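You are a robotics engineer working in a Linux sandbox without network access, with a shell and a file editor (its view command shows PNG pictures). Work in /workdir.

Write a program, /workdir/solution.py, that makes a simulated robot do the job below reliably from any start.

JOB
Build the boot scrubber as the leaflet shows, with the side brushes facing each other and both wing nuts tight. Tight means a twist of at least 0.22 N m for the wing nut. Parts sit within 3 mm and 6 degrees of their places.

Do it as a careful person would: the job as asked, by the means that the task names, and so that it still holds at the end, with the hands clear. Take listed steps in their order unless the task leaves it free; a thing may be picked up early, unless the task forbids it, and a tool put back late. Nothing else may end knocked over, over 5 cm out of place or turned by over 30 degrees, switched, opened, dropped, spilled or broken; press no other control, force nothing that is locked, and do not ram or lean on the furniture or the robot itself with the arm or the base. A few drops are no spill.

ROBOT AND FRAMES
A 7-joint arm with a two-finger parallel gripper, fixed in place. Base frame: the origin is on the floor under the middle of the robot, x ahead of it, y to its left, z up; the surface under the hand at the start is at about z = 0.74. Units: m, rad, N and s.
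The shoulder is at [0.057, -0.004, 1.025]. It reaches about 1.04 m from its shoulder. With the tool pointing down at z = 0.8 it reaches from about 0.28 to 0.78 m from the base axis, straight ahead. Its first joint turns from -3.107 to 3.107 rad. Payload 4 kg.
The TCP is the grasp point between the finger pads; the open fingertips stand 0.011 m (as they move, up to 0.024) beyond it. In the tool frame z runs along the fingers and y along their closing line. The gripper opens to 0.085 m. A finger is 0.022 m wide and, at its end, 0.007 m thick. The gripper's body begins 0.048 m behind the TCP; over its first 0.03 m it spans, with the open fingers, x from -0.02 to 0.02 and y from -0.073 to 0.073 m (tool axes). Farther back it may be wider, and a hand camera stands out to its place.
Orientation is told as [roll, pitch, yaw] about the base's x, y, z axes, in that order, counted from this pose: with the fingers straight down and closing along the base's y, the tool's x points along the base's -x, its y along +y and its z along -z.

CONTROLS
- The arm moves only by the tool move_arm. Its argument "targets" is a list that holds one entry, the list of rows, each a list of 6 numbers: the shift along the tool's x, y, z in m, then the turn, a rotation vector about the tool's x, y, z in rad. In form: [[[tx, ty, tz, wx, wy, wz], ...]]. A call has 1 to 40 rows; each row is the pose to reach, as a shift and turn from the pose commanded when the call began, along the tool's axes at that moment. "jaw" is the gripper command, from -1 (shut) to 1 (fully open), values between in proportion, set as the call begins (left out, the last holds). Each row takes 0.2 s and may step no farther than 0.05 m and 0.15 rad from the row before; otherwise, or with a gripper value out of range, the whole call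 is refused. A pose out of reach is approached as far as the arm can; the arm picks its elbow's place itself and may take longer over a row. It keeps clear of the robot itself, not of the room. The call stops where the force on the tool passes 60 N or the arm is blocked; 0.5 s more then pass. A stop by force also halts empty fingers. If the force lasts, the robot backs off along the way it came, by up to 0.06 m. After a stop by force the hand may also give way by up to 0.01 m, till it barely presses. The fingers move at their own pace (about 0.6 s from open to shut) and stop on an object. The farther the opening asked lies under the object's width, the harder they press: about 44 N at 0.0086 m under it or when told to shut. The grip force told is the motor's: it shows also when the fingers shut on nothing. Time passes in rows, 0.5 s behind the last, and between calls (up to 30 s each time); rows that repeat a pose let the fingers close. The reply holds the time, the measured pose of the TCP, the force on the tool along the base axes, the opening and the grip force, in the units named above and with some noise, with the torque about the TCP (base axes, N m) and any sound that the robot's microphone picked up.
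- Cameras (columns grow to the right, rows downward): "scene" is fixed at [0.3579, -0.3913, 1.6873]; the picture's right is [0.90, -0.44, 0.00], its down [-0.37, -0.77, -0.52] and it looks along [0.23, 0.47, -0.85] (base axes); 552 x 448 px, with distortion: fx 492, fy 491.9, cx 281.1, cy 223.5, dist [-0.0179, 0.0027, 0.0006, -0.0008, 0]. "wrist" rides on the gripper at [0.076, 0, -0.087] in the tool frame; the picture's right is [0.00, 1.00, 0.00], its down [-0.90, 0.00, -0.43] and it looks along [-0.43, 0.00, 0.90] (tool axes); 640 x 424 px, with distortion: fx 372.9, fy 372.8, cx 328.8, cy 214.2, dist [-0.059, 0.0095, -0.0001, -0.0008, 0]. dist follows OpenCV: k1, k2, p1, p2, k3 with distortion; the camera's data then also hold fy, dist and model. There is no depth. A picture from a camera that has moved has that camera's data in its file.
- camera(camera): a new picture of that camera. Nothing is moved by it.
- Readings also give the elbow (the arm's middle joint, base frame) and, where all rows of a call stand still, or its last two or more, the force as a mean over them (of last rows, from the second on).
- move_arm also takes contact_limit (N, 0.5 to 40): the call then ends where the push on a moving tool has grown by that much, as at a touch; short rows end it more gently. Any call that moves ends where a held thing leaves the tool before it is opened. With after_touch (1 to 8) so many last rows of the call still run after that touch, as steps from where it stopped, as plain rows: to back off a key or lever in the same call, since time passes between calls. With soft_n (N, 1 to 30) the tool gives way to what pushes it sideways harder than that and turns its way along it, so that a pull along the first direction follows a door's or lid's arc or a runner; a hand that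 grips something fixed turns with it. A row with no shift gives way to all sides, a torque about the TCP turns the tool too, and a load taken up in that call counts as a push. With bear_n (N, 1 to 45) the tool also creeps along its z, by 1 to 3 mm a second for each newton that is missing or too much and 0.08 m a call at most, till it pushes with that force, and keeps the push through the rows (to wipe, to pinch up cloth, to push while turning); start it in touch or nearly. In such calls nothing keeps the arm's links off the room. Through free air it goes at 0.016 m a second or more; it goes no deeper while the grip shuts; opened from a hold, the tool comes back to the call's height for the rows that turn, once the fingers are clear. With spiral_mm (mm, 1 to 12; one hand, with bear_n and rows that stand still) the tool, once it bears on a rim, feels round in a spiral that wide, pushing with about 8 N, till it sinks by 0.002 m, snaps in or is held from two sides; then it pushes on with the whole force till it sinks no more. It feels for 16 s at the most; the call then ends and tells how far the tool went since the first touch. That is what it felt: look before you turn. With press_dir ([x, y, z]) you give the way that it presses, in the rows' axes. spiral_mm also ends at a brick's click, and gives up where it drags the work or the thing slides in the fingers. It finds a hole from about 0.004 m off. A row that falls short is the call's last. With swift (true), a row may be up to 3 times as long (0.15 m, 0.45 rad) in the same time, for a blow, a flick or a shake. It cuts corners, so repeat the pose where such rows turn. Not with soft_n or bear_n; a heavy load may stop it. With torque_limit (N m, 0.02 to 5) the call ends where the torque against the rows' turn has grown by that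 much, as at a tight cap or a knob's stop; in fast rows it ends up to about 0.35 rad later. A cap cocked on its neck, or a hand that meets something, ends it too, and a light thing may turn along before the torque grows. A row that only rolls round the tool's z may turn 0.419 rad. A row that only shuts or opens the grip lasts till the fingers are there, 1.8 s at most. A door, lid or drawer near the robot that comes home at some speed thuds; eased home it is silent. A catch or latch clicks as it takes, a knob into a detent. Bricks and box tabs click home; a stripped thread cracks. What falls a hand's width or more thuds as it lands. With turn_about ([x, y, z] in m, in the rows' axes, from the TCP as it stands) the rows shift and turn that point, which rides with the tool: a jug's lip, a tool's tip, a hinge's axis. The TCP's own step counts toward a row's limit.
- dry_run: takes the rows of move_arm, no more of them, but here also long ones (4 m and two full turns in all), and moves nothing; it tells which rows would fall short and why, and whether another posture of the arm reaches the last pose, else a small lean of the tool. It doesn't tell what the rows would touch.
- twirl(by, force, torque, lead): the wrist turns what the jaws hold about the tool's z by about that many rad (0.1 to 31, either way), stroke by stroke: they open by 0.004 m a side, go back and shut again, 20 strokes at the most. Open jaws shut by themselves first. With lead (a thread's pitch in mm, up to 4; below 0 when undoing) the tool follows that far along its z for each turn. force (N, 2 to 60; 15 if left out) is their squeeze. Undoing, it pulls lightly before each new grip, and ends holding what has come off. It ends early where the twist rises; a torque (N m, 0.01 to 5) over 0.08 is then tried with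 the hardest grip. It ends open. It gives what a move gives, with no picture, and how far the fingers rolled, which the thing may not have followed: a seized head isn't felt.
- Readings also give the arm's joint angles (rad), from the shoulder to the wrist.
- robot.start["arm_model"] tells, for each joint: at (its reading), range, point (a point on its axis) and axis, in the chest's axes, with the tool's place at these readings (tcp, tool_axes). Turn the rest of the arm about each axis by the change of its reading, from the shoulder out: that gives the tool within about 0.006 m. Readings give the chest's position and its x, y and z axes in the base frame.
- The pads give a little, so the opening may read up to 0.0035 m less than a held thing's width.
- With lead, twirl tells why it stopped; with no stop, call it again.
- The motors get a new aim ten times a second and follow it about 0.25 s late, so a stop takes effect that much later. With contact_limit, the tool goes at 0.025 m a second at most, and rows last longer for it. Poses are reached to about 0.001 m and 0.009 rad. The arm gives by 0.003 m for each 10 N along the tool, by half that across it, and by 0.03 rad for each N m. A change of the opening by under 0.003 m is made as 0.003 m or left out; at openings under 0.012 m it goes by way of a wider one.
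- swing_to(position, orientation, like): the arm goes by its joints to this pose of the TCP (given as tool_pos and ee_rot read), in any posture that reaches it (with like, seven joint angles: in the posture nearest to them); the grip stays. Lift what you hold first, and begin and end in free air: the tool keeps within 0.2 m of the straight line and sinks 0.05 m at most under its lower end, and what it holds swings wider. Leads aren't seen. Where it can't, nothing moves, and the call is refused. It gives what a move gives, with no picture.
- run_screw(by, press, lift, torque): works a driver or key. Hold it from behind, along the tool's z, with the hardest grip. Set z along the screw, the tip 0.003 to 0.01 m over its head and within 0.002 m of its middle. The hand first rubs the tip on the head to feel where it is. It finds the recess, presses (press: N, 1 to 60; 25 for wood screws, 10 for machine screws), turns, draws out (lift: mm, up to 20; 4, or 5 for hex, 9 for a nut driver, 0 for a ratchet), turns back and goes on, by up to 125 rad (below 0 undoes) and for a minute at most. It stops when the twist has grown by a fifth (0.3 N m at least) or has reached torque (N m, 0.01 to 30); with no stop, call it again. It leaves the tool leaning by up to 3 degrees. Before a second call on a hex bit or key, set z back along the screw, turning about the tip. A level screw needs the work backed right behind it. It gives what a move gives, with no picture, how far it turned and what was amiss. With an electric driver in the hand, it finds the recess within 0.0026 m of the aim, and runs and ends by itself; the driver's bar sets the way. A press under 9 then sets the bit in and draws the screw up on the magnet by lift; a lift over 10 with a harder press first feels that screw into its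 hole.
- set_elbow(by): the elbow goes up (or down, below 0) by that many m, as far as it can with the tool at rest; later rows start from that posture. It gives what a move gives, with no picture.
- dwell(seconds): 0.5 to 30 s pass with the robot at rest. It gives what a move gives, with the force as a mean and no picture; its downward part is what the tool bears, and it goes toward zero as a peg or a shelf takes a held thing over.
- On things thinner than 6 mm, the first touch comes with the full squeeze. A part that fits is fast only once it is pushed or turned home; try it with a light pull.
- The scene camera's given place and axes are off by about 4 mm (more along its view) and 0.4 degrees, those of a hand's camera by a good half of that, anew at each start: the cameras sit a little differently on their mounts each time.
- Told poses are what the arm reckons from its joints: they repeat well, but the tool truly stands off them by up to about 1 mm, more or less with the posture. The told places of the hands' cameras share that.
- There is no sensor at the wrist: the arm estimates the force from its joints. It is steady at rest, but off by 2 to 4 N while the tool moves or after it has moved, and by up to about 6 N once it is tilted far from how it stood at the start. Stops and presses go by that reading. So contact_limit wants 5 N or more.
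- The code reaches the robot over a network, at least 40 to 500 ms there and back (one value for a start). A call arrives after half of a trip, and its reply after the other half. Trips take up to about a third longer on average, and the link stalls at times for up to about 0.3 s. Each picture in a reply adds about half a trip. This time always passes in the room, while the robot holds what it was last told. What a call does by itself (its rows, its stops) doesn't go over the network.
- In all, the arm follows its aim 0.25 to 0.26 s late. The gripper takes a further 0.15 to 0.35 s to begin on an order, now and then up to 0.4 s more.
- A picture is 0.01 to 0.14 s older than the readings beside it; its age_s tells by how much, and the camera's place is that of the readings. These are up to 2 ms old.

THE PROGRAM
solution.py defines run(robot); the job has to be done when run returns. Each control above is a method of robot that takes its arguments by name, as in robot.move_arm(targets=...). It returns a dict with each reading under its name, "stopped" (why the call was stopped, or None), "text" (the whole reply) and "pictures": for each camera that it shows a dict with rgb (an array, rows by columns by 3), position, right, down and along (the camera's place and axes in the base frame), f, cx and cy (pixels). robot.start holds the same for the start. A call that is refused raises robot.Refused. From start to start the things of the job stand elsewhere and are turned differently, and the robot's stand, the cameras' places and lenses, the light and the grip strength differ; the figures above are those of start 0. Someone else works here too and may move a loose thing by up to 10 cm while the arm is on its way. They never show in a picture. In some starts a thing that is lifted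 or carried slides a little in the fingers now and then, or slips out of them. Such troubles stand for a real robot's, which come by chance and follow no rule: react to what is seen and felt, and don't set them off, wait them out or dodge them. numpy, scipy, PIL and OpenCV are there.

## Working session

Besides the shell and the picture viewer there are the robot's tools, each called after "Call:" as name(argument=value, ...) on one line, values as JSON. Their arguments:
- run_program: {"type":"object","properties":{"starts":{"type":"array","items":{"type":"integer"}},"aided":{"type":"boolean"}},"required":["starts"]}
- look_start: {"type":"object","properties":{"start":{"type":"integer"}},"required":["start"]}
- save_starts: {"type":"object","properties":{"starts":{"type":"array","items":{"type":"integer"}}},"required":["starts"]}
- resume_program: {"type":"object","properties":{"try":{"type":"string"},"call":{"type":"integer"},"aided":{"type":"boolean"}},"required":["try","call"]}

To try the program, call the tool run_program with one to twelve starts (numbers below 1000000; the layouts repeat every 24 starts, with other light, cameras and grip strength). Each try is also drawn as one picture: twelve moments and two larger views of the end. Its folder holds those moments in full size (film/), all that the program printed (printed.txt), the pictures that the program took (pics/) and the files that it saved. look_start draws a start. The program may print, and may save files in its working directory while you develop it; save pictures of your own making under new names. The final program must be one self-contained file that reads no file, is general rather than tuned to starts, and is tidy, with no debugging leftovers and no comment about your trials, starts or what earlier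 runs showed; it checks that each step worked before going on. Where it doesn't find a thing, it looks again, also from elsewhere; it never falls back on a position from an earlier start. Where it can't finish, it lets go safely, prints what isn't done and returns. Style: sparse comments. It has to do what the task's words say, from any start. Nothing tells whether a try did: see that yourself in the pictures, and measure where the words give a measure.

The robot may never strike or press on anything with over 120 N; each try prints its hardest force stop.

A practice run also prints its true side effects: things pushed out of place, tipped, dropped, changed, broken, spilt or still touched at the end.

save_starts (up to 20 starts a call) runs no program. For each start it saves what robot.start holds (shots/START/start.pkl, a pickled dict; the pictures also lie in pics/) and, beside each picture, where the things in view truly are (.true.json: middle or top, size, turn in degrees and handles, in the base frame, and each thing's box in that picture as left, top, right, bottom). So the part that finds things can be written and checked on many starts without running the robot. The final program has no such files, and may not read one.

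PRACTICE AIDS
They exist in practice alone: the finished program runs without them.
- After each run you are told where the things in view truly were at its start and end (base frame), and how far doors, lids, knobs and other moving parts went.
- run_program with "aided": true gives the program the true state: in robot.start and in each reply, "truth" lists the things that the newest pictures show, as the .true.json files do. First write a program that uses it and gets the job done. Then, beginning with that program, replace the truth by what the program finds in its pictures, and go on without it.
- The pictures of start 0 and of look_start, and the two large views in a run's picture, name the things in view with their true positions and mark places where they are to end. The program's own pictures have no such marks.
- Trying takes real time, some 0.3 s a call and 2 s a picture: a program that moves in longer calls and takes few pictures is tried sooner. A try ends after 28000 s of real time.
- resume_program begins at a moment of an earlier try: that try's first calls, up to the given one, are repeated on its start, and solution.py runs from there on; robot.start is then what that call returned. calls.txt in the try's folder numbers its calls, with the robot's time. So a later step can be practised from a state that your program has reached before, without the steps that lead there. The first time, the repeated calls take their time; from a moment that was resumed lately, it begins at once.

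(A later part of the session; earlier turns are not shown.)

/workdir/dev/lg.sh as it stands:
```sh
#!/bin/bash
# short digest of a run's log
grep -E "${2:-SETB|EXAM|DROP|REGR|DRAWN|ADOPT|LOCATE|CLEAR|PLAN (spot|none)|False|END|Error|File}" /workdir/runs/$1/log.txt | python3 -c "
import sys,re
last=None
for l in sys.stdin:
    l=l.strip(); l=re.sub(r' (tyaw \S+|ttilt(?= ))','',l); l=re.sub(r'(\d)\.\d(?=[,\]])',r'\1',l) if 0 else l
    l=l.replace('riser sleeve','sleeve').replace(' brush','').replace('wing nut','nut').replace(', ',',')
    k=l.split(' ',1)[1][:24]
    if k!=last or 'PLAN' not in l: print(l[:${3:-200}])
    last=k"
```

```bash
cd /workdir/dev; cat e_plan.py f_job.py
```

```text
# ---------------------------------------------------------------- planning

STANDOFF = 0.11
STUD_REACH = 0.685
MOST_LEAN = 1.22
SLACK = 0.014

# tips: height of the fingertips over the part's underside while it is fitted; release: opening to let go of it;
# hover: height over the table at which it is lined up; end, home: how near to its seat it is taken, and has to get;
# tipping: from how steep a slant it falls into place by itself.
Hold = namedtuple("Hold", "tips release hover end home tipping")
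HOLDS = {SOLE: Hold(0.009, 0.052, CARRY_HEIGHT, -0.002, 0.003, 0.62),
         SLEEVE: Hold(0.025, 0.036, STUD_TOP + 0.02, 0.008, 0.012, 0.2),
         SIDE: Hold(0.020, 0.070, STUD_TOP + 0.02, -0.002, 0.003, 0.4),
         NUT: Hold(0.003, 0.056, STUD_TOP + 0.02, 0.003, 0.0105, 0.45)}

# Each seat has a twin, half a turn round the base.
SEATS = {SOLE: frame((0, POCKET_Y, PLATE_TOP)), SLEEVE: frame((STUD_X, 0, PLATE_TOP)),
         SIDE: frame((STUD_X, 0, 0.052), (0, 0, -PI / 2)), NUT: frame((STUD_X, 0, 0.097))}

# The tool pose and the opening to grasp a thing, its pose in the tool frame and its width there.
# It goes to a seat on the base, or else the tool takes it to a spot on the table.
Plan = namedtuple("Plan", "thing tool opening held width seat spot")


def grasp(footing, width, tips, tilt=0.0):
    """Tool pose that closes along the footing's y, with the fingertips this high over it."""
    shift = 0.011 * np.sin(tilt)
    return backed(footing @ frame((shift, 0, tips + abs(shift)), (0, -tilt, 0)) @ DOWN, finger_reach(width))


def headings_round(thing, count):
    return heading(thing.middle - SHOULDER) + np.arange(count) * PI / 8


def pinches(thing):
    """Ways to close on a part however it lies: how awkward each is, its footing, width and fingertip height."""
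    model, pose = thing.model, thing.pose
    axes = [axis for axis, size in zip(pose[:3, :3].T, model.size) if size < 0.06]
    if model is SLEEVE:
        axes = [spun(angle)[:3, 1] for angle in headings_round(thing, 8)] if thing.upright else axes[1:]
    alongs = (0, -0.02, 0.02, -0.04, 0.04) if model.size[0] > 0.1 else (0,)
    for axis, sign, along in product(axes, (1, -1), alongs):
        if abs(axis[2]) > 0.75:
            continue
        level = unit(np.cross(sign * axis, UP))
        footing = frame(placed(pose, model.middle + [along, 0, 0]))
        footing[:3, :3] = np.transpose([level, sign * axis, np.cross(level, sign * axis)])
        points = placed(inv(footing) @ pose, model.cloud)
        xs, ys, zs = points[np.abs(points[:, 0]) < 0.013].T
        for tips in {0.003, 0.0065, 0.010, np.ptp(zs) - 0.013, np.ptp(zs) - 0.03}:
            held, higher = (zs > zs.min() + tips + rise for rise in (0.002, 0.004))
            if 0.003 <= tips < np.ptp(zs) - 0.008 and np.ptp(ys[held]) - np.ptp(ys[higher]) < 0.0012:
                width, middle = np.ptp(ys[held]), (ys[held].max() + ys[held].min()) / 2
                touched = xs[held & (np.abs(ys - middle) > width / 2 - 0.0005)].mean()
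                awkward = 8 * abs(along) + 12 * min(tips, 0.03) + 0.5 * (model is NUT and width > 0.0195)
                yield awkward, footing @ frame((touched, middle, zs.min())), width, tips


def goals_for(thing):
    """The rests that would leave a part more nearly upright, the best first, and then the one that it has."""
    def uprightness(up):
        return abs(up[2]) if thing.model in REVERSIBLE else up[2]

    present = max(RESTS, key=lambda up: up @ thing.pose[2, :3])
    better = [up for up in RESTS if uprightness(up) > uprightness(present) and not up[0]]
    return sorted(better, key=uprightness, reverse=True) + [present]


def landing(model, held, width, up):
    """How awkward it is to let go of a held part so that `up` ends on top, and the lowest tool pose to do it in.

    Where the hand would meet the table, the part is left on an edge, from which it tips the rest of the way.
    """
    turn = between(held[:3, :3] @ up, -UP)
    options = []
    for short in np.linspace(0, min(norm(turn), HOLDS[model].tipping), 4):
        lean = norm(turn) - short
        tool = model.resting(DOWN @ frame(turn=lean * unit(turn)) @ held) @ inv(held)
        gap = placed(tool, hand_cloud(round(min(width + SLACK, OPEN), 3)))[:, 2].min() - TABLE_Z - 0.003
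        if lean < MOST_LEAN and gap > -0.007:
            options.append((0.5 * lean + 1.5 * short + 200 * max(-gap - MM, 0), raised(tool, -min(gap, 0.004))))
    return min(options, key=lambda option: option[0], default=(None, None))


def seated_tool(model, seat, held):
    """The tool pose that sets a held part on a seat (in the base frame), turned as suits the arm."""
    if model is NUT:
        tool = seat @ inv(held)
        return nudged(tool, seat, [0, 0, 0, 0, 0, 1.3 - to_polar(tool)[5]])
    turn = -heading(inv(held)[:3, 0]) if model is SLEEVE else 0
    tools = [seat @ spun(turn + flip) @ inv(held) for flip in ((0,) if model is SIDE else (PI, 0))]
    if model is SLEEVE and abs(to_polar(tools[0])[5]) < 2.5:
        return tools[0]
    return min(tools, key=lambda tool: abs(to_polar(tool)[5]))


def trail(base, stud, pull):
    """The poses that the base goes through when it is drawn along by a stud."""
    lever = base[:2, 3] - stud
    tail, poses = stud + 1.75 * lever, []
    for share in np.linspace(0, 1, 6):
        head = stud + share * pull
        tail = head + 1.75 * norm(lever) * unit(tail - head)
        turn = heading(tail - head) - heading(lever)
        poses.append(frame((*head, 0), (0, 0, turn)) @ frame((*-stud, 0)) @ base)
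    return poses


class Planner:
    def __init__(self, bench):
        self.bench = bench
        self.tried = []  # how parts were held since the last one was fitted; another way is preferred

    def opening_for(self, tool, width, thing, things, least=0.0):
        """An opening with which the hand gets to this grasp and closes without touching anything, if any."""
        others = [other for other in things if other is not thing]
        if self.bench.clearance(placed(tool, hand_cloud(round(width, 3))), others) < 0.002:
            return None
        for spare, margin in ((0.026, 0.005), (0.018, 0.003), (0.011, 0.002), (0.007, 0.0012)):
            opening = round(min(max(width + spare, least), OPEN), 3)
            if all(self.bench.clearance(placed(backed(tool, back), hand_cloud(opening)), things) > margin
                   for back in (0, 0.02, 0.045, 0.075, STANDOFF)):
                return opening
        return None

    def effort(self, tool):
        """Prefers a wrist near its middle, and the grasp that the hand is already lined up for."""
        return 0.1 * abs(to_polar(tool)[5]) - 0.3 * alike(self.bench.arm.tool, backed(tool, STANDOFF), 0.02, 0.19)

    def direct(self, thing, seats, things):
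        """A straight grasp from which the part goes right onto one of the seats."""
        model, width = thing.model, thing.model.size[1]
        turns = headings_round(thing, 16) - heading(thing.pose[:3, 0]) if model is SLEEVE else (0, PI)
        tools = [grasp(thing.pose @ frame((0, model.middle[1], 0)) @ spun(turn), width, HOLDS[model].tips)
                 for turn in turns if thing.upright]
        for tool in sorted(filter(reachable, tools), key=self.effort):
            held = inv(tool) @ thing.pose
            goals = [(seated_tool(model, self.bench.base @ seat, held), seat) for seat in seats]
            goals = [(abs(to_polar(goal)[5]) + 8 * apart(tool, goal)[0], seat)
                     for goal, seat in goals if reachable(goal)]
            opening = goals and self.opening_for(tool, width, thing, things)
            if opening:
                return Plan(thing, tool, opening, held, width, min(goals, key=lambda goal: goal[0])[1], None)
        return None

    def fetch(self, thing, seats=(), reserved=()):
        """Any grasp, however slanted, that brings the part to a free spot, as nearly upright as can be."""
        model, things = thing.model, self.bench.things
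        others = [other for other in things if other is not thing]
        room = self.bench.room_beside(others + list(reserved))
        tilts = (0, 0.25, -0.25, 0.5, -0.45, 0.7, 0.85, 1.0)
        skews = (0,) if model is SLEEVE and thing.upright else (0, 0.2, -0.2, 0.35, -0.35, 0.5, -0.5, 0.62, -0.62)
        for up in goals_for(thing):
            options = []
            for (awkward, footing, width, tips), tilt in product(pinches(thing), tilts):
                held = inv(grasp(footing, width, tips, tilt)) @ thing.pose
                bother, release = landing(model, held, width, up)
                awkward += 0.4 * sum(alike(held, earlier, 0.003, 0.15) for earlier in self.tried)
                for skew in skews if release is not None else ():
                    tool = grasp(footing @ spun(skew), width, tips, tilt)
                    if reachable(tool) and reachable(within_reach(backed(tool, STANDOFF))):
                        cost = awkward + bother + 0.5 * abs(tilt) + 3 * abs(skew) + self.effort(tool)
                        options.append((cost, tool, held, width, skew, release))
            for _, tool, held, width, skew, release in sorted(options, key=lambda option: option[0])[:400]:
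                if skew and self.bench.clearance(placed(tool @ held, model.cloud), others) < 0.002:
                    continue
                opening = self.opening_for(tool, width, thing, things, OPEN if skew else 0)
                spot = self.free_spot(Thing(model, held), width, release, thing, room, seats) if opening else None
                if spot is not None:
                    return Plan(thing, tool, opening, held, width, None, spot)
        return None

    def free_spot(self, held, width, release, origin, room, seats=()):
        """The tool pose for letting go, moved to a place where the part is clear of everything and easy to take."""
        model, others = held.model, [thing for thing in self.bench.things if thing is not origin]
        hand = hand_cloud(round(min(width + SLACK, OPEN), 3))

        def strain(yaw):
            sideways, inward, roll = to_polar(frame((1, 0, 0)) @ spun(yaw) @ release)[3:]
            return 0.3 * abs(roll) + 0.3 * abs(sideways) + abs(inward + 0.1)

        places = [from_polar(radius, bearing, 0) @ DOWN
                  for radius, bearing in product((0.60, 0.54, 0.48, 0.42, 0.36), np.arange(-0.7, 1.2, 0.09))]
        places.sort(key=lambda place: norm(place[:2, 3] - origin.middle[:2]) + 0.5 * abs(radius_of(place) - 0.54))
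        for least, place, yaw in product((0.05, 0.025), places, sorted(np.arange(12) * PI / 6, key=strain)):
            tool = place @ spun(yaw) @ release
            if room[cells_of(placed(tool @ held.pose, model.cloud))].min() < least:
                continue
            ends = (tool, backed(tool, 0.06))
            if not all(reachable(end) and self.bench.clearance(placed(end, hand), others) > 0.005 for end in ends):
                continue
            left = Thing(model, tidied(model, model.resting(tool @ held.pose, *place[:2, 3])))
            if not (seats and left.upright) or self.direct(left, seats, others + [left]):
                return tool
        return None

    def put_away(self, held, width):
        """A spot for whatever is in the hand."""
        thing = Thing(held.model, self.bench.arm.tool @ held.pose)
        release = landing(held.model, held.pose, width, goals_for(thing)[-1])[1]
        room = self.bench.room_beside(self.bench.things)
        return None if release is None else self.free_spot(held, width, release, thing, room)

    def clear_away(self, things, gap):
        """A plan that moves a loose part which lies within this gap of the things."""
        near = distances_within(relief_of(things) == 0)
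        plans = (self.fetch(thing, reserved=things) for thing in self.bench.loose
                 if thing not in things and near[cells_of(placed(thing.pose, thing.model.cloud))].min() < gap)
        return next(filter(None, plans), None)

    def next_move(self, model, seats):
        """A part that has fallen onto the base comes first, and one that is hemmed in is freed."""
        bench = self.bench
        parts = sorted((thing for thing in bench.loose if thing.model is model),
                       key=lambda thing: norm(thing.middle - bench.arm.tool[:3, 3]))
        on_base = [thing for thing in parts if relief_of(bench.things[:1])[cells_of(thing.middle)] > 0]
        parts = on_base or parts
        for planning in (lambda thing: self.direct(thing, seats, bench.things), lambda thing: self.fetch(thing, seats),
                         lambda thing: self.clear_away([thing], 0.04)):
            plan = next(filter(None, map(planning, parts)), None)
            if plan:
                return plan
        return None


# ---------------------------------------------------------------- the job

TIGHT = 0.42  # well over the 0.22 N m asked for, since the arm only estimates the twist
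STROKE_END = -1.83


class Job:
    def __init__(self, robot):
        self.arm = Arm(robot)
        self.bench = Bench(self.arm)
        self.planner = Planner(self.bench)

    def open_seats(self, model):
        taken = [thing.pose[:3, 3] for thing in self.bench.fitted if thing.model is model]
        seats = [spun(turn) @ SEATS[model] for turn in (0, PI)]
        return [seat for seat in seats if all(norm(seat[:3, 3] - place) > 0.03 for place in taken)]

    def build(self):
        bench = self.bench
        bench.first_survey()
        for model in PARTS:
            if bench.count(model) < 2:
                with suppress(Setback):
                    bench.search(model)
        for model in PARTS:
            self.fit_both(model)
        views = bench.measure_base()
        for thing in list(bench.fitted):
            if thing.model is not SLEEVE and not bench.shows_seated(views, thing):
                bench.fitted.remove(thing)
                raise Setback(f"a {thing.model.name} has left its seat")

    def fit_both(self, model):
        setbacks = []
        for _ in range(30):
            try:
                self.step(model)
            except Setback as why:
                setbacks.append(why)
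                self.recover()
            if not self.open_seats(model):
                return
            if len(setbacks) == 14:
                raise setbacks[-1]
        raise Setback(f"a {model.name} cannot be set upright")

    def step(self, model):
        bench, planner = self.bench, self.planner
        if not bench.measured:
            bench.measure_base()
        if bench.count(model) < 2:
            bench.search(model)
        stud = max((bench.base @ seat for seat in self.open_seats(NUT)), key=radius_of)
        if radius_of(stud) > STUD_REACH:
            pull = unit(SHOULDER[:2] - stud[:2, 3]) * (radius_of(stud) - STUD_REACH + 0.012)
            swept = [Thing(BASE, pose) for pose in trail(bench.base, stud[:2, 3], pull)]
            if planner.clear_away(swept, 0.015):
                self.move(lambda: planner.clear_away(swept, 0.015))
            else:
                self.draw_base(stud[:2, 3], pull)
        elif not self.adopt(model):
            self.move(lambda: planner.next_move(model, self.open_seats(model)))

    def adopt(self, model):
        """Takes a loose part for fitted if it turns out to sit on its seat."""
        bench = self.bench
        for thing, seat in product(bench.loose, self.open_seats(model)):
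            shift, turn = misfit(model, bench.base @ seat, thing.pose)
            lift, slant = (HOLDS[NUT].home, 0.15) if model is NUT else (0.002, 0.06)
            if thing.model is model and norm(shift[:2]) < 0.002 and shift[2] < lift and turn < slant:
                bench.loose.remove(thing)
                if model is NUT:
                    self.screw(seat, thing.pose)
                else:
                    bench.fitted.append(Thing(model, seat))
                return True
        return False

    def move(self, planning):
        plan = self.take(planning)
        if plan.seat is not None:
            self.fit(plan.seat)
            return
        left = Thing(plan.thing.model, plan.spot @ plan.held)
        self.set_down(plan.spot)
        if plan.thing.upright:
            self.bench.loose.append(Thing(left.model, left.model.resting(left.pose, *left.middle[:2])))
        else:
            self.bench.examine(left.middle)

    def confirmed(self, planning):
        """Looks at the part from close by until the plan stands."""
        bench = self.bench
        plan = planning()
        for _ in range(6):
            if plan is None:
                raise Setback("no part can be grasped")
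            thing, count = plan.thing, bench.count(plan.thing.model)
            thing.merit = 0
            bench.note(bench.look_from(backed(plan.tool, STANDOFF)))
            doubtful = thing in bench.loose and not thing.examined
            if doubtful:
                bench.loose.remove(thing)
                bench.examine(thing.middle)
            if bench.count(thing.model) < min(count, 2):
                raise Setback(f"the {thing.model.name} is no longer where it was")
            before, plan = plan, planning()
            if plan and not doubtful and alike(before.tool, plan.tool, 0.015, 0.25):
                return plan
        raise Setback("the part is never where it was expected")

    def close_on(self, tool, opening, width):
        """From its standoff, takes the hand to a grasp and shuts it."""
        arm = self.arm
        arm.reach(within_reach(backed(tool, STANDOFF - 0.02)), opening=opening)
        if not arm.line(tool, contact_limit=12):
            raise Setback("the hand met something on its way in")
        arm.grip(0)
        if abs(arm.width - width) > 0.0055:
            raise Setback("the fingers did not close on what they should have")

    def take(self, planning):
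        arm, plan = self.arm, self.confirmed(planning)
        self.bench.loose.remove(plan.thing)
        self.planner.tried.append(plan.held)
        self.close_on(plan.tool, plan.opening, plan.width)
        along, _, deep = offset(plan.tool, arm.tool)[:3]
        arm.held = Thing(plan.thing.model, frame((-along, 0, -deep)) @ plan.held)
        return plan

    def let_go(self, opening):
        self.arm.held = None
        self.arm.grip(min(opening, OPEN))

    def set_down(self, spot):
        arm = self.arm
        self.bench.carry(raised(spot, CARRY_HEIGHT))
        arm.line(spot, contact_limit=7)
        self.let_go(arm.width + SLACK)
        arm.reach(backed(arm.aim, 0.06))

    def check_hold(self, view):
        """Finds how the held part sits in the fingers now. A slight slant is more likely noise, and is left out."""
        held = self.arm.held
        view = self.bench.again(view, finger_solids(self.arm.width))

        def fitted(start, give):
            return fit_edges([view], held.model, start, give, view.tool, (10, 6, 4, 3))

        before = view.tool @ held.pose
        _, rough = climb(lambda pose: view.match(held.model, pose, view.colours)[0], held.model, before,
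                         (0.004, 0, 0.004, 0, 0.1, 0), axes=view.tool[:3, :3])
        fits = [fitted(start, IN_HAND) for start in (before, rough)]
        pose, share = fits[1] if fits[1][1] > fits[0][1] + 0.05 else fits[0]
        if apart(before, pose)[1] < 0.044:
            shift = (Thing(held.model, pose).middle - Thing(held.model, before).middle)
            pose, share = fitted(frame(shift) @ before, IN_HAND * [1, 1, 1, 1, 0, 1])
        if share < 0.25:
            raise Setback(f"the {held.model.name} has turned in the fingers")
        held.pose = inv(view.tool) @ pose
        return share

    def line_up(self, seat):
        """Holds the part over its seat, looks how it sits in the fingers, and returns the tool pose that seats it."""
        arm, bench, held = self.arm, self.bench, self.arm.held
        seen_for = None
        for _ in range(5):
            goal = seated_tool(held.model, bench.base @ seat, held.pose)
            hand = placed(raised(goal, max(HOLDS[held.model].end, 0)), hand_cloud(round(arm.width, 3)))
            if not reachable(goal) or bench.clearance(hand, bench.things[:1]) < 0:
                raise Setback(f"the {held.model.name} cannot be fitted as it is held")
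            if seen_for is not None and alike(seen_for, goal, 0.008, 0.1):
                return goal
            if held.model is not SOLE:
                bench.carry_round(seat, goal)
            bench.carry(raised(goal, HOLDS[held.model].hover - seat[2, 3]))
            self.check_hold(bench.look())
            seen_for = goal
        raise Setback(f"the {held.model.name} cannot be lined up")

    def lower_onto(self, seat):
        """Tells whether the held part went home."""
        arm, hold = self.arm, HOLDS[self.arm.held.model]
        goal = self.line_up(seat)
        clear = raised(goal, (0.02 if arm.held.model is SOLE else STUD_TOP) + 0.008 - seat[2, 3])
        arm.reach(clear)
        for feel in (False, True):
            if feel:
                arm.send(np.zeros((2, 6)), bear_n=8, spiral_mm=3)
            if arm.aim[2, 3] > goal[2, 3] + hold.end:
                arm.line(raised(arm.aim, goal[2, 3] + hold.end - arm.aim[2, 3]), contact_limit=7)
            if arm.tool[2, 3] - goal[2, 3] < hold.home:
                return True
        arm.rise(clear[2, 3] + 0.005)
        return False

    def fit(self, seat):
        arm, held = self.arm, self.arm.held
        if not any(self.lower_onto(seat) for _ in range(2)):
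            self.bench.measured = False
            raise Setback(f"the {held.model.name} does not go onto its seat")
        self.let_go(HOLDS[held.model].release)
        if held.model is NUT:
            self.screw(seat, arm.tool @ held.pose)
        else:
            self.accept(Thing(held.model, seat))

    def accept(self, thing):
        """Draws the hand back and counts the part as fitted if a picture bears that out."""
        bench = self.bench
        self.arm.rise(0.92)
        if not bench.shows_seated([bench.look()], thing) and not bench.shows_seated(bench.measure_base(), thing):
            raise Setback(f"the {thing.model.name} is not seen on its seat")
        bench.fitted.append(thing)
        self.planner.tried.clear()

    def screw(self, seat, nut):
        """Runs the nut down by half turns, each with a fresh grip, until it is tight."""
        arm, bench = self.arm, self.bench
        width, place = NUT.size[1], (bench.base @ seat)[:3, 3]

        def on_axis(pose):
            return grasp(frame(place, (0, 0, heading(pose[:3, 0]))), width, 0.004)

        tool = min((on_axis(nut @ spun(turn)) for turn in (0, PI)), key=lambda tool: abs(to_polar(tool)[5] - 0.2))
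        if apart(arm.aim, tool)[0] > 0.02:
            arm.travel(raised(tool, 0.04), HOLDS[NUT].release)
        arm.reach(tool)
        for stroke in range(24):
            arm.grip(0)
            if abs(arm.width - width) > 0.006:
                raise Setback("the fingers did not close on the wing nut")
            resists = not arm.spin(arm.roll - STROKE_END, sink=0.0015 * (stroke < 2), torque_limit=0.5)
            twist = self.tighten() if resists else 0
            arm.grip(HOLDS[NUT].release)
            if resists and abs(twist - arm.twist()) > TIGHT:
                self.accept(Thing(NUT, seat @ spun(heading((inv(bench.base @ seat) @ arm.tool)[:3, 0]))))
                bench.measured = False
                return
            if apart(arm.aim, on_axis(arm.aim))[0] > 0.0003:
                arm.line(on_axis(arm.aim))
            if arm.roll < -0.8:
                arm.spin(-PI)
        raise Setback("the wing nut does not get tight")

    def tighten(self):
        """Turns on in small steps and returns the steady twist reached."""
        for _ in range(8):
            twist = self.arm.twist()
            if abs(twist) > 0.7 or self.arm.roll < 0.15 - ROLL_RANGE:
                return twist
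            self.arm.spin(0.1)
        return self.arm.twist()

    def draw_base(self, stud, pull):
        """Draws the base nearer by the tip of a stud that the upright hand would not reach."""
        arm, bench = self.arm, self.bench
        footings = [frame((*stud, TABLE_Z + STUD_TOP - 0.007), (0, 0, heading(-pull))) @ frame(turn=(0, -lean, 0))
                    @ spun(side) for lean in np.arange(0, 0.5, 0.05) for side in (PI / 2, -PI / 2)]
        for tool in (grasp(footing, 0.008, -0.005) for footing in footings):
            if reachable(tool) and bench.clearance(placed(tool, hand_cloud(0.03)), bench.things) > 0.001:
                break
        else:
            raise Setback("the base is out of reach")
        bench.look_from(backed(tool, STANDOFF))
        bench.measured = False
        self.close_on(tool, 0.03, 0.01)
        arm.line(frame((*pull, 0)) @ arm.aim)
        bench.base = trail(bench.base, stud, pull)[-1]
        arm.grip(0.03)
        arm.rise(0.9)
        for view in bench.measure_base():
            bench.note(view)

    def recover(self):
        """Sets down what is still held and takes the hand clear."""
        arm = self.arm
        spot = self.planner.put_away(arm.held, arm.width) if arm.held else None
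        if spot is not None:
            with suppress(Setback):
                self.set_down(spot)
        if arm.held:
            arm.held = None
            arm.line(raised(arm.aim, min(TABLE_Z + 0.03 - arm.aim[2, 3], -MM)), contact_limit=7)
        self.let_go(arm.width + SLACK)
        arm.line(within_reach(backed(arm.aim, 0.04)))
        arm.rise(TRAVEL_Z)


def run(robot):
    job = Job(robot)
    try:
        job.build()
        print("The boot scrubber is built and both wing nuts are tight.")
    except Setback as why:
        missing = ", ".join(model.name for model in PARTS for _ in job.open_seats(model))
        print(f"Not done, as {why}. Still to be fitted: {missing}.")
    with suppress(Setback):
        job.arm.rise(1.05)
```

```bash
cd /workdir/dev; cat z_debug.py z_stress.py tv.py mont.py ed.py t7.py t5.py; sed -n 108,116p b_see.py
```

```text
# ==== development logging
import pickle as _pk, time as _time, traceback as _tb
DEBUG = []
_LOG = open('log.txt', 'w', buffering=1)
_S = {'n': 0, 'truth': None, 'calls': 0, 'clock': 0}
def _log(*a):
    print(f"[{_S['calls']}]", *a, file=_LOG)
def _f(v, k=1000, d=1):
    return (np.round(np.asarray(v, float) * k, d) + 0.0).tolist()
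def _pose(p):
    return f"{_f(p[:3,3])} yaw {np.degrees(heading(p[:3,0])):.1f} tilt {np.degrees(np.arccos(np.clip(p[2,2],-1,1))):.1f}"
def _near(name, p):
    c = [t for t in (_S['truth'] or []) if name in t['name']]
    if not c: return ''
    t = min(c, key=lambda t: norm(np.array(t['centre']) - p))
    return f"err {_f(p - t['centre'])} tyaw {t['yaw']} ttilt {t['tilt']}"
def _thing(x):
    return f"{x.model.name} {_pose(x.pose)} m{round(x.merit)}{'x' if x.examined else ''} {_near(x.model.name, x.middle)}"
class _Robot:
    def __init__(s, r): s._r = r; s.start = r.start; s.Refused = r.Refused
    def __getattr__(s, name):
        def call(**kw):
            rep = getattr(s._r, name)(**kw); _S['calls'] += 1; _S['clock'] = rep.get('clock', _S['clock'])
            if name == 'camera':
                _S['truth'] = rep.get('truth'); return rep
            known = ('clock','tool_pos','ee_rot','wrist_force','moment','grip_','joint','elbow','chest','mean force')
            extra = [t[:110] for t in rep['text'].split('\n') if not t.startswith(known)]
            o = {k: (round(v, 2) if k == 'jaw' else v) for k, v in kw.items() if k != 'targets'}
            _log('   .', name[:4], len(kw['targets'][0]) if 'targets' in kw else '', o or '', 'p', _f(rep['tool_pos']), 'r', rep['ee_rot'], 'F', rep['wrist_force'], 'Mz', rep['moment'][2], 'w', rep['grip_width'], rep['grip_force'], 'q', [rep['joint angles'][i] for i in (2, 4, 5, 6)], *extra)
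            if extra: _log('EXTRA', *extra)
            return rep
        return call
def _wrap(cls, name, after):
    inner = getattr(cls, name)
    def outer(self, *a, **k):
        t = _time.process_time(); r = inner(self, *a, **k)
        after(self, r, _time.process_time() - t, *a); return r
    setattr(cls, name, outer)
def _looked(b, v, t):
    _S['n'] += 1; h = b.arm.held
    _pk.dump(dict(picture=v.picture, tool=v.tool, width=b.arm.width, tint=b.tint, mount=b.mount, base=b.base, truth=_S['truth'], held=h and (h.model.name, h.pose.copy()), fitted=[(x.model.name, x.pose) for x in b.fitted], loose=[(x.model.name, x.pose, -1 if x.examined else x.merit) for x in b.loose], bare=b.bare, skyline=b.skyline.astype(np.float16)), open(f"v{_S['n']}.pkl", 'wb'))
    _log('  look', _S['n'], 't', round(_S['clock']))
def _dbg():
    out = [_f(x, 1, 2) for x in DEBUG]; DEBUG.clear(); return out
def _planned(p, r, t, *a):
    if r is None: return _log('PLAN none %.1fs' % t)
    _log('PLAN', 'seat' if r.seat is not None else 'spot ' + str(_f(to_polar(r.spot), 1, 2)), _thing(r.thing), 'polar', _f(to_polar(r.tool), 1, 2), 'w', _f(r.width), 'open', r.opening, '%.1fs' % t)
_wrap(Bench, 'look', _looked)
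_wrap(Bench, 'first_survey', lambda b, r, t: [_log('  loose', _thing(x)) for x in b.loose])
_wrap(Bench, 'measure_base', lambda b, r, t, *a: _log('CAL', _f(b.mount[:3, 3] - CAMERA), _pose(b.base), 'share %.2f' % fit_edges(r, b.assembly, b.base, ON_TABLE / 1000, reaches=(2,))[1], _near('base', b.base[:3, 3] + [0, 0, .0555])))
_wrap(Bench, 'locate_base', lambda b, r, t, *a: _log('LOCATE', _pose(b.base)))
_wrap(Bench, 'examine', lambda b, r, t, p: _log('EXAMINE', _f(p), _dbg(), [_thing(x) for x in b.loose if x.examined], '%.0fs' % t))
_wrap(Bench, 'search', lambda b, r, t, m: _log('SEARCHED', m.name, [_thing(x) for x in b.loose if x.model is m]))
_wrap(Bench, 'shows_seated', lambda b, r, t, v, x: _log('SEATED', x.model.name, len(v), r, _dbg(), _near(x.model.name, placed(b.base, x.middle))))
_wrap(Planner, 'next_move', _planned)
_wrap(Planner, 'clear_away', lambda p, r, t, *a: r and _log('CLEAR', _thing(r.thing)))
_wrap(Arm, 'regroup', lambda a, r, t: _log('REGROUP', a.joints))
_wrap(Job, 'draw_base', lambda j, r, t, s, p: _log('DRAWN', _f(p), _pose(j.bench.base)))
_wrap(Job, 'tighten', lambda j, r, t: _log('TWIST', r))
_wrap(Job, 'adopt', lambda j, r, t, m: r and _log('ADOPTED', m.name))
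_ch = Job.check_hold
def _check(j, v):
    b = j.arm.held.pose.copy(); r = _ch(j, v); h = j.arm.held
    _log('HOLD', h.model.name, _f(r or 0, 1, 2), 'mid', _f(placed(h.pose, h.model.middle) - placed(b, h.model.middle)), 'turn', _f(Rotation.from_matrix(h.pose[:3, :3] @ b[:3, :3].T).as_rotvec(), 57.3), _near(h.model.name, placed(v.tool @ h.pose, h.model.middle)))
    return r
Job.check_hold = _check
_si = Setback.__init__
def _sinit(s, *a):
    _si(s, *a); _log('SETBACK', *a); print('setback:', *a)
Setback.__init__ = _sinit
_run = run
def run(robot):
    t = _time.time()
    try: _run(_Robot(robot))
    except Exception: _log(_tb.format_exc()); print(_tb.format_exc()[-500:])
    _log('END', round(_time.time() - t), 's real', round(_S['clock']), 's sim')

# ==== development only: lets go of parts on the way, to practise picking them up again
_RNG = {}
_send = Arm.send
def _ssend(arm, rows, opening=None, **options):
    rng = _RNG.setdefault('r', np.random.default_rng(int(abs(arm.robot.start['tool_pos'][1]) * 1e4) + SEED))
    if arm.held and not options and len(rows) >= 8 and abs(rows[-1][0]) + abs(rows[-1][1]) > 0.05:
        name = arm.held.model.name
        if _RNG.get(name, 0) < 2 and rng.random() < 0.45:
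            _RNG[name] = _RNG.get(name, 0) + 1
            k = rng.integers(3, len(rows)); _send(arm, rows[:k])
            if rng.random() < 0.75 and to_polar(arm.aim)[0] > 0.42:
                p = to_polar(arm.aim); p[2] += 0.02; p[3] = rng.uniform(-.9, .9); p[4] = rng.uniform(-.7, 0.1)
                if reachable(from_polar(*p)): arm.line(raised(arm.aim, .02)); arm.line(from_polar(*p))
            _log('DROP', name, _f(to_polar(arm.aim), 1, 2))
            return _send(arm, np.zeros((3, 6)), arm.width + 0.02)
    return _send(arm, rows, opening, **options)
Arm.send = _ssend
import sys,pickle,os,time
exec(''.join(open('/workdir/dev/'+f).read() for f in ('a_geom.py','b_see.py','c_arm.py','d_bench.py','e_plan.py')))
from mont import mont; DEBUG=[]
MODELS={m.name:m for m in (BASE,SOLE,SIDE,SLEEVE,NUT)}
PAL=np.array([[200,220,220],[0,160,0],[0,170,255],[20,40,140],[0,0,0],[255,160,120],[128,128,128]],np.uint8)
def ld(run,n,screen=False):
    d=pickle.load(open(f'/workdir/runs/{run}/v{n}.pkl','rb'))
    held=d['held'] and Thing(MODELS[d['held'][0]],d['held'][1])
    d['heldthing']=held; d['fittedthings']=[Thing(MODELS[a],b) for a,b in d['fitted']]
    d['loosethings']=[Thing(MODELS[a],b,m,m<0) for a,b,m in d['loose']]
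    m=d['mount']
    if norm(m[:3,3])<0.02: m=inv(d['tool'])@told_eye(d['picture'])@m
    v=View(d['picture'],d['tool'],finger_solids(d['width'])+(held.solids if held and screen else []),d['tint'],m)
    return v,d
def overlay(v,things,cls=False,k=1,box=None,gamma=0.7,colours=None):
    im=PAL[v.colours if colours is None else colours] if cls else (255*(v.picture['rgb'][:,:,::-1]/255.)**gamma).astype(np.uint8)
    im=cv2.resize(im,None,fx=k,fy=k,interpolation=cv2.INTER_CUBIC)
    for t,c in zip(things,[(255,0,255),(0,255,255),(255,255,0)]*9):
        for u,w in v.visible_edges(t.model,t.pose)[1]: cv2.circle(im,(int(round((u+.5)*k-.5)),int(round((w+.5)*k-.5))),0 if k<3 else 1,c,-1)
    return im if box is None else im[box[1]*k:box[3]*k,box[0]*k:box[2]*k]
def around(v,p,r):
    u,w=v.project(np.array([p]))[0].astype(int); u=np.clip(u,r,640-r); w=np.clip(w,r,424-r); return (u-r,w-r,u+r,w+r)
def cases(pat='015_*'):
    import glob,re
    out=[]
    for f in sorted(glob.glob(f'/workdir/runs/{pat}/log.txt')):
        for l in open(f):
            m=re.search(r'CASE (\d+) (\d+) (\S+) (\[.*?\]) (\[.*?\]) (\S+) (\S+)',l)
            if m: out.append(dict(run=f.split('/')[-2],first=int(m[1]),last=int(m[2]),model=MODELS[m[3].replace('_',' ')],at=np.array(eval(m[4])),centre=np.array(eval(m[5])),yaw=float(m[6]),tilt=float(m[7])))
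    return out
class FakeArm: pass
def mkbench(d):
    b=object.__new__(Bench); b.arm=FakeArm(); b.arm.tool=d['tool']; b.arm.width=d['width']; b.arm.held=d['heldthing']
    b.tint,b.mount,b.base,b.fitted,b.loose=d['tint'],d['mount'],d['base'],list(d['fittedthings']),list(d['loosethings'])
    b.bare=d.get('bare',np.ones(MAP_SHAPE,bool)); b.skyline=d.get('skyline',np.zeros(MAP_SHAPE)); return b
import sys,cv2,numpy as np
def mont(files,out,cols=2,scale=1.0,rot=False,gamma=1.0):
    ims=[]
    for f in files:
        im=cv2.imread(f) if isinstance(f,str) else f
        if rot: im=im[::-1,::-1].copy()
        if gamma!=1: im=(255*(im/255.)**gamma).astype(np.uint8)
        im=cv2.resize(im,None,fx=scale,fy=scale,interpolation=cv2.INTER_CUBIC if scale>1 else cv2.INTER_AREA)
        if isinstance(f,str): cv2.putText(im,f.split('/')[-1][:-4],(4,16),0,0.5,(0,255,255),1)
        ims.append(im)
    h=max(i.shape[0] for i in ims); w=max(i.shape[1] for i in ims)
    ims=[cv2.copyMakeBorder(i,0,h-i.shape[0],0,w-i.shape[1],0) for i in ims]
    while len(ims)%cols: ims.append(np.zeros_like(ims[0]))
    cv2.imwrite(out,np.vstack([np.hstack(ims[i:i+cols]) for i in range(0,len(ims),cols)]))
if __name__=='__main__':
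    mont(sys.argv[6:],sys.argv[1],int(sys.argv[2]),float(sys.argv[3]),int(sys.argv[4]),float(sys.argv[5]))
def sub(f,old,new):
    s=open(f).read(); assert s.count(old)==1,(f,old[:60],s.count(old)); open(f,'w').write(s.replace(old,new))
def span(f,a,b,new):
    s=open(f).read(); i=s.index(a); j=s.index(b,i) if b else len(s); open(f,'w').write(s[:i]+new+s[j:])
A,B,C,D,E,F,Z='a_geom.py','b_see.py','c_arm.py','d_bench.py','e_plan.py','f_job.py','z_debug.py'
from tv import *
C=cases()
def job(i):
    c=C[i]; m=c['model']
    vs=[ld(c['run'],n) for n in range(c['first']+1,c['last']+1)]; d=vs[0][1]; vs=[v for v,_ in vs]
    b=mkbench(d); b.loose=[t for t in b.loose if not t.examined]
    f=f'/tmp/case{i}.pkl'
    if not os.path.exists(f): pickle.dump(fit_anyhow(vs,m,c['at'],b.things).pose,open(f,'wb'))
    t=Thing(m,pickle.load(open(f,'rb')),1,True); b.loose=[x for x in b.loose if x.model is not m]+[t]
    p=Planner(b); seats=[spun(a)@SEATS[m] for a in (0,PI)]; out=f"{i} {m.name[:4]} {int(c['tilt'])} r{radius_of(t.pose):.2f}"
    for k in range(4):
        t0=time.time(); pl=p.next_move(m,seats); dt=time.time()-t0
        if pl is None: return out+f' NONE {dt:.0f}s'
        if pl.seat is not None: return out+' seat'
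        left=Thing(pl.thing.model,pl.spot@pl.held); up=max(RESTS,key=lambda u:u@left.pose[2,:3]); res=norm(between(left.pose[:3,:3]@up,UP))
        new=left.model.resting(frame(turn=between(left.pose[:3,:3]@up,UP))@left.pose,*left.middle[:2])
        low=placed(left.pose,left.model.corners)[:,2].min()-TABLE_Z
        out+=f" | {pl.thing.model.name[:2]} w{pl.width*1e3:.0f} o{pl.opening*1e3:.0f} g{np.round(to_polar(pl.tool)[3:],1)} s{np.round(to_polar(pl.spot)[[0,3,4,5]],1)} res{res:.1f} z{low*1e3:.0f} {dt:.0f}s"
        b.loose.remove(pl.thing); b.loose.append(Thing(left.model,tidied(left.model,new),1,True))
    return out
if __name__=='__main__':
    from multiprocessing import Pool
    for o in Pool(2).map(job,range(len(C))): print(o.replace('  ',' ').replace('[ ','['))
from tv import *
def job(c):
    vs=[ld(c['run'],n) for n in range(c['first']+1,c['last']+1)]; d=vs[0][1]; vs=[v for v,_ in vs]
    known=[Thing(BASE,d['base'])]+[t for t in d['loosethings'] if not t.examined]; out=''
    for m in (c['model'],*[m for m in (SOLE,SIDE,SLEEVE,NUT) if m is not c['model']]):
        t=fit_anyhow(vs,m,c['at'],known)
        if m is c['model']: out+=f"{m.name[:4]} {int(c['tilt'])} {t and np.round((t.middle-c['centre'])*1e3).astype(int)} {t and round(np.degrees(np.arccos(np.clip(t.pose[2,2],-1,1))))} {np.round(DEBUG[-1],2)} {t and int(t.merit)}"
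        elif t: out+=f" | {m.name[:4]} {np.round(DEBUG[-1],2)} {int(t.merit)} d{norm(t.middle-c['centre']):.3f}"
    return out
if __name__=='__main__':
    from multiprocessing import Pool
    for i,o in enumerate(Pool(2).map(job,cases())): print(i,o)
        return sum(map(hull, patches(grown(pale, 4), (0.055 * self.scale) ** 2)), np.zeros(self.shape, bool))

    @cached_property
    def top(self):
        """The table top, which is smooth and of one colour, with all that lies on it."""
        light = cv2.GaussianBlur(log_colours(self.picture["rgb"])[2], (0, 0), 1.2)
        smooth = np.hypot(*np.gradient(light)) < 0.012
        table = cv2.erode((smooth & (self.colours == TABLE)).astype(np.uint8), np.ones((5, 5), np.uint8))
        return hull(sum(patches(table, 12000), np.zeros(self.shape, bool))) & ~self.foreign
```

```bash
cd /workdir; for s in 22 3; do echo "== $s"; dev/lg.sh 017_start$s 'SETB|EXAM|DROP|PLAN|END' 230 | tail -24; done
```

```text
== 22
[630] SETBACK the fingers did not close on what they should have
[641] EXAMINE [470.8,-237.8,760.0] [[0.71,0.52,1.0]] ['nut [481.4,-232.3,749.9] yaw -25.2 tilt 90.3 m2077x err [-0.3,-0.3,0.9] 90'] 2s
[641] PLAN spot [0.48,-0.53,0.77,0.32,-0.18,1.06] nut [481.4,-232.3,749.9] yaw -25.2 tilt 90.3 m1869x err [-0.3,-0.3,0.9] 90 polar [0.48,-0.53,0.77,0.0,0.0,0.08] w 21.2 open 0.047 0.7s
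[656] EXAMINE [476.6,-238.5,749.7] [[0.79,0.78,1.0]] ['nut [469.3,-230.8,750.4] yaw -151.9 tilt 90.9 m3333x err [0.6,0.6,1.2] 90'] 3s
[656] PLAN spot [0.48,-0.52,0.77,0.0,-0.09,0.0] nut [469.3,-230.8,750.4] yaw -151.9 tilt 90.9 m3333x err [0.6,0.6,1.2] 90 polar [0.48,-0.53,0.77,0.22,-0.12,-2.12] w 21.2 open 0.047 0.7s
[671] EXAMINE [476.6,-238.5,747.5] [[0.64,0.52,1.0]] ['nut [475.2,-248.1,750.1] yaw -27.7 tilt 87.9 m2303x err [0.5,0.5,1.5] 90'] 3s
[671] PLAN spot [0.48,-0.51,0.77,-0.32,-0.18,-1.06] nut [475.2,-248.1,750.1] yaw -27.7 tilt 87.9 m2303x err [0.5,0.5,1.5] 90 polar [0.48,-0.52,0.77,0.04,0.0,0.02] w 21.2 open 0.047 0.8s
[676] SETBACK the fingers did not close on what they should have
[687] EXAMINE [471.4,-231.7,760.0] [[0.66,0.55,1.0]] ['nut [473.5,-241.9,749.7] yaw -29.2 tilt 87.9 m2225x err [0.0,0.7,1.1] 90'] 3s
[687] PLAN spot [0.47,-0.52,0.77,0.0,-0.12,0.0] nut [473.5,-241.9,749.7] yaw -29.2 tilt 87.9 m2002x err [0.0,0.7,1.1] 90 polar [0.48,-0.51,0.77,0.04,0.25,-0.01] w 21.3 open 0.047 0.8s
[692] SETBACK the fingers did not close on what they should have
[703] EXAMINE [472.7,-228.2,760.0] [[0.64,0.54,1.0]] ['nut [474.7,-237.6,749.8] yaw 151.6 tilt 88.5 m2176x err [0.0,0.0,1.0] 90'] 3s
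[703] PLAN spot [0.48,-0.52,0.77,0.0,-0.12,0.0] nut [474.7,-237.6,749.8] yaw 151.6 tilt 88.5 m1958x err [0.0,0.0,1.0] 90 polar [0.48,-0.5,0.77,0.03,0.25,0.0] w 20.8 open 0.047 0.8s
[718] EXAMINE [476.6,-238.5,748.0] [[0.65,0.52,1.0]] ['nut [475.5,-249.0,749.6] yaw 153.8 tilt 86.3 m2280x err [0.6,0.7,1.3] 90'] 3s
[718] PLAN spot [0.48,-0.51,0.77,-0.32,-0.18,-1.06] nut [475.5,-249.0,749.6] yaw 153.8 tilt 86.3 m2280x err [0.6,0.7,1.3] 90 polar [0.48,-0.52,0.77,0.06,0.0,0.04] w 20.8 open 0.047 0.9s
[733] EXAMINE [476.6,-238.5,749.8] [[0.75,0.72,1.0]] ['nut [465.2,-236.3,750.8] yaw 94.0 tilt 92.1 m3080x err [0.2,0.4,1.4] 90'] 3s
[733] PLAN spot [0.48,-0.52,0.77,0.0,0.1,0.0] nut [465.2,-236.3,750.8] yaw 94.0 tilt 92.1 m3080x err [0.2,0.4,1.4] 90 polar [0.48,-0.51,0.77,-0.23,-0.1,-1.0] w 21.2 open 0.047 0.7s
[749] EXAMINE [476.6,-238.5,747.7] [[0.75,0.71,1.0]] ['nut [468.2,-244.8,750.3] yaw 146.1 tilt 93.4 m3090x err [-0.4,0.2,0.7] 90'] 3s
[749] PLAN spot [0.48,-0.52,0.77,0.0,0.1,0.0] nut [468.2,-244.8,750.3] yaw 146.1 tilt 93.4 m3090x err [-0.4,0.2,0.7] 90 polar [0.47,-0.51,0.77,-0.08,-0.24,-0.09] w 21.3 open 0.047 0.6s
[764] EXAMINE [476.6,-238.5,745.5] [[0.77,0.72,1.0]] ['nut [467.8,-243.9,750.2] yaw -37.9 tilt 93.0 m3203x err [-0.3,0.7,0.7] 90'] 3s
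[764] PLAN spot [0.48,-0.52,0.77,0.0,0.1,0.0] nut [467.8,-243.9,750.2] yaw -37.9 tilt 93.0 m3203x err [-0.3,0.7,0.7] 90 polar [0.47,-0.51,0.77,-0.09,-0.24,-0.16] w 20.8 open 0.047 0.7s
[779] EXAMINE [476.6,-238.5,747.7] [[0.76,0.7,1.0]] ['nut [468.5,-245.0,750.3] yaw -34.6 tilt 92.9 m3075x err [-0.1,-0.1,0.7] 90'] 3s
[779] SETBACK a nut cannot be set upright
[780] END 2205 s real 1823 s sim
== 3
[433] PLAN spot [0.6,0.94,0.77,-0.79,0.02,1.55] nut [569.9,621.3,749.4] yaw 30.1 tilt 90.3 m1758x err [0.4,0.8,0.3] 90 polar [0.8,0.9,0.77,-0.17,-0.42,2.77] w 21.2 open 0.047 0.3s
[439] SETBACK the fingers did not close on what they should have
[451] EXAMINE [555.7,626.4,760.0] [[0.78,0.54,1.0]] ['nut [566.0,623.4,749.3] yaw 32.6 tilt 90.8 m1950x err [0.0,0.6,0.1] 90'] 3s
[451] PLAN spot [0.59,0.9,0.76,0.91,-0.5,1.07] nut [566.0,623.4,749.3] yaw 32.6 tilt 90.8 m1755x err [0.0,0.6,0.1] 90 polar [0.8,0.91,0.77,-0.24,-0.66,-0.33] w 21.3 open 0.047 0.3s
[456] SETBACK the fingers did not close on what they should have
[467] EXAMINE [553.0,629.6,760.0] [[0.78,0.54,1.0]] ['nut [562.4,626.4,749.9] yaw 37.7 tilt 92.6 m1978x err [-0.5,-0.1,0.4] 90'] 3s
[467] PLAN spot [0.59,0.9,0.76,0.91,-0.5,1.07] nut [562.4,626.4,749.9] yaw 37.7 tilt 92.6 m1780x err [-0.5,-0.1,0.4] 90 polar [0.8,0.91,0.77,-0.2,-0.67,-0.22] w 21.2 open 0.047 0.3s
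[472] SETBACK the fingers did not close on what they should have
[483] EXAMINE [550.9,633.1,760.0] [[0.76,0.54,1.0]] ['nut [560.4,629.9,749.6] yaw 42.8 tilt 91.3 m1989x err [-0.1,-0.1,0.3] 90'] 2s
[483] PLAN spot [0.59,0.89,0.77,0.92,-0.5,1.07] nut [560.4,629.9,749.6] yaw 42.8 tilt 91.3 m1790x err [-0.1,-0.1,0.3] 90 polar [0.8,0.91,0.78,-0.13,-0.69,-0.15] w 21.3 open 0.047 0.3s
[488] SETBACK the fingers did not close on what they should have
[499] EXAMINE [547.5,635.3,760.0] [[0.73,0.55,1.0]] ['nut [558.1,633.0,749.2] yaw -137.3 tilt 91.2 m2013x err [-0.5,0.1,0.0] 90'] 2s
[499] PLAN spot [0.6,0.9,0.77,0.84,0.02,1.59] nut [558.1,633.0,749.2] yaw -137.3 tilt 91.2 m1812x err [-0.5,0.1,0.0] 90 polar [0.8,0.92,0.77,-0.1,-0.49,-0.16] w 20.8 open 0.047 0.3s
[504] SETBACK the fingers did not close on what they should have
[515] EXAMINE [544.1,636.9,760.0] [[0.73,0.55,1.0]] ['nut [554.0,634.7,749.4] yaw 41.0 tilt 93.2 m1991x err [-0.4,0.8,-0.2] 90'] 3s
[515] PLAN spot [0.6,0.9,0.77,0.85,0.02,1.59] nut [554.0,634.7,749.4] yaw 41.0 tilt 93.2 m1792x err [-0.4,0.8,-0.2] 90 polar [0.8,0.93,0.77,-0.14,-0.48,-0.18] w 21.3 open 0.047 0.3s
[520] SETBACK the fingers did not close on what they should have
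[531] EXAMINE [539.9,638.8,760.0] [[0.76,0.55,1.0]] ['nut [549.7,635.6,749.6] yaw -136.8 tilt 92.4 m2015x err [0.0,0.5,0.1] 90'] 3s
[531] PLAN spot [0.6,0.89,0.77,0.84,0.02,1.6] nut [549.7,635.6,749.6] yaw -136.8 tilt 92.4 m1814x err [0.0,0.5,0.1] 90 polar [0.8,0.93,0.78,-0.12,-0.49,-0.15] w 20.7 open 0.047 0.3s
[536] SETBACK the fingers did not close on what they should have
[547] EXAMINE [536.6,640.6,760.0] [[0.72,0.54,1.0]] ['nut [547.1,639.0,749.7] yaw -135.7 tilt 92.1 m1980x err [0.3,-0.2,0.3] 90'] 3s
[547] PLAN spot [0.59,0.89,0.77,0.92,-0.5,1.07] nut [547.1,639.0,749.7] yaw -135.7 tilt 92.1 m1782x err [0.3,-0.2,0.3] 90 polar [0.8,0.94,0.78,-0.13,-0.69,-0.14] w 20.7 open 0.047 0.4s
[552] SETBACK the fingers did not close on what they should have
[556] END 1620 s real 1286 s sim
```

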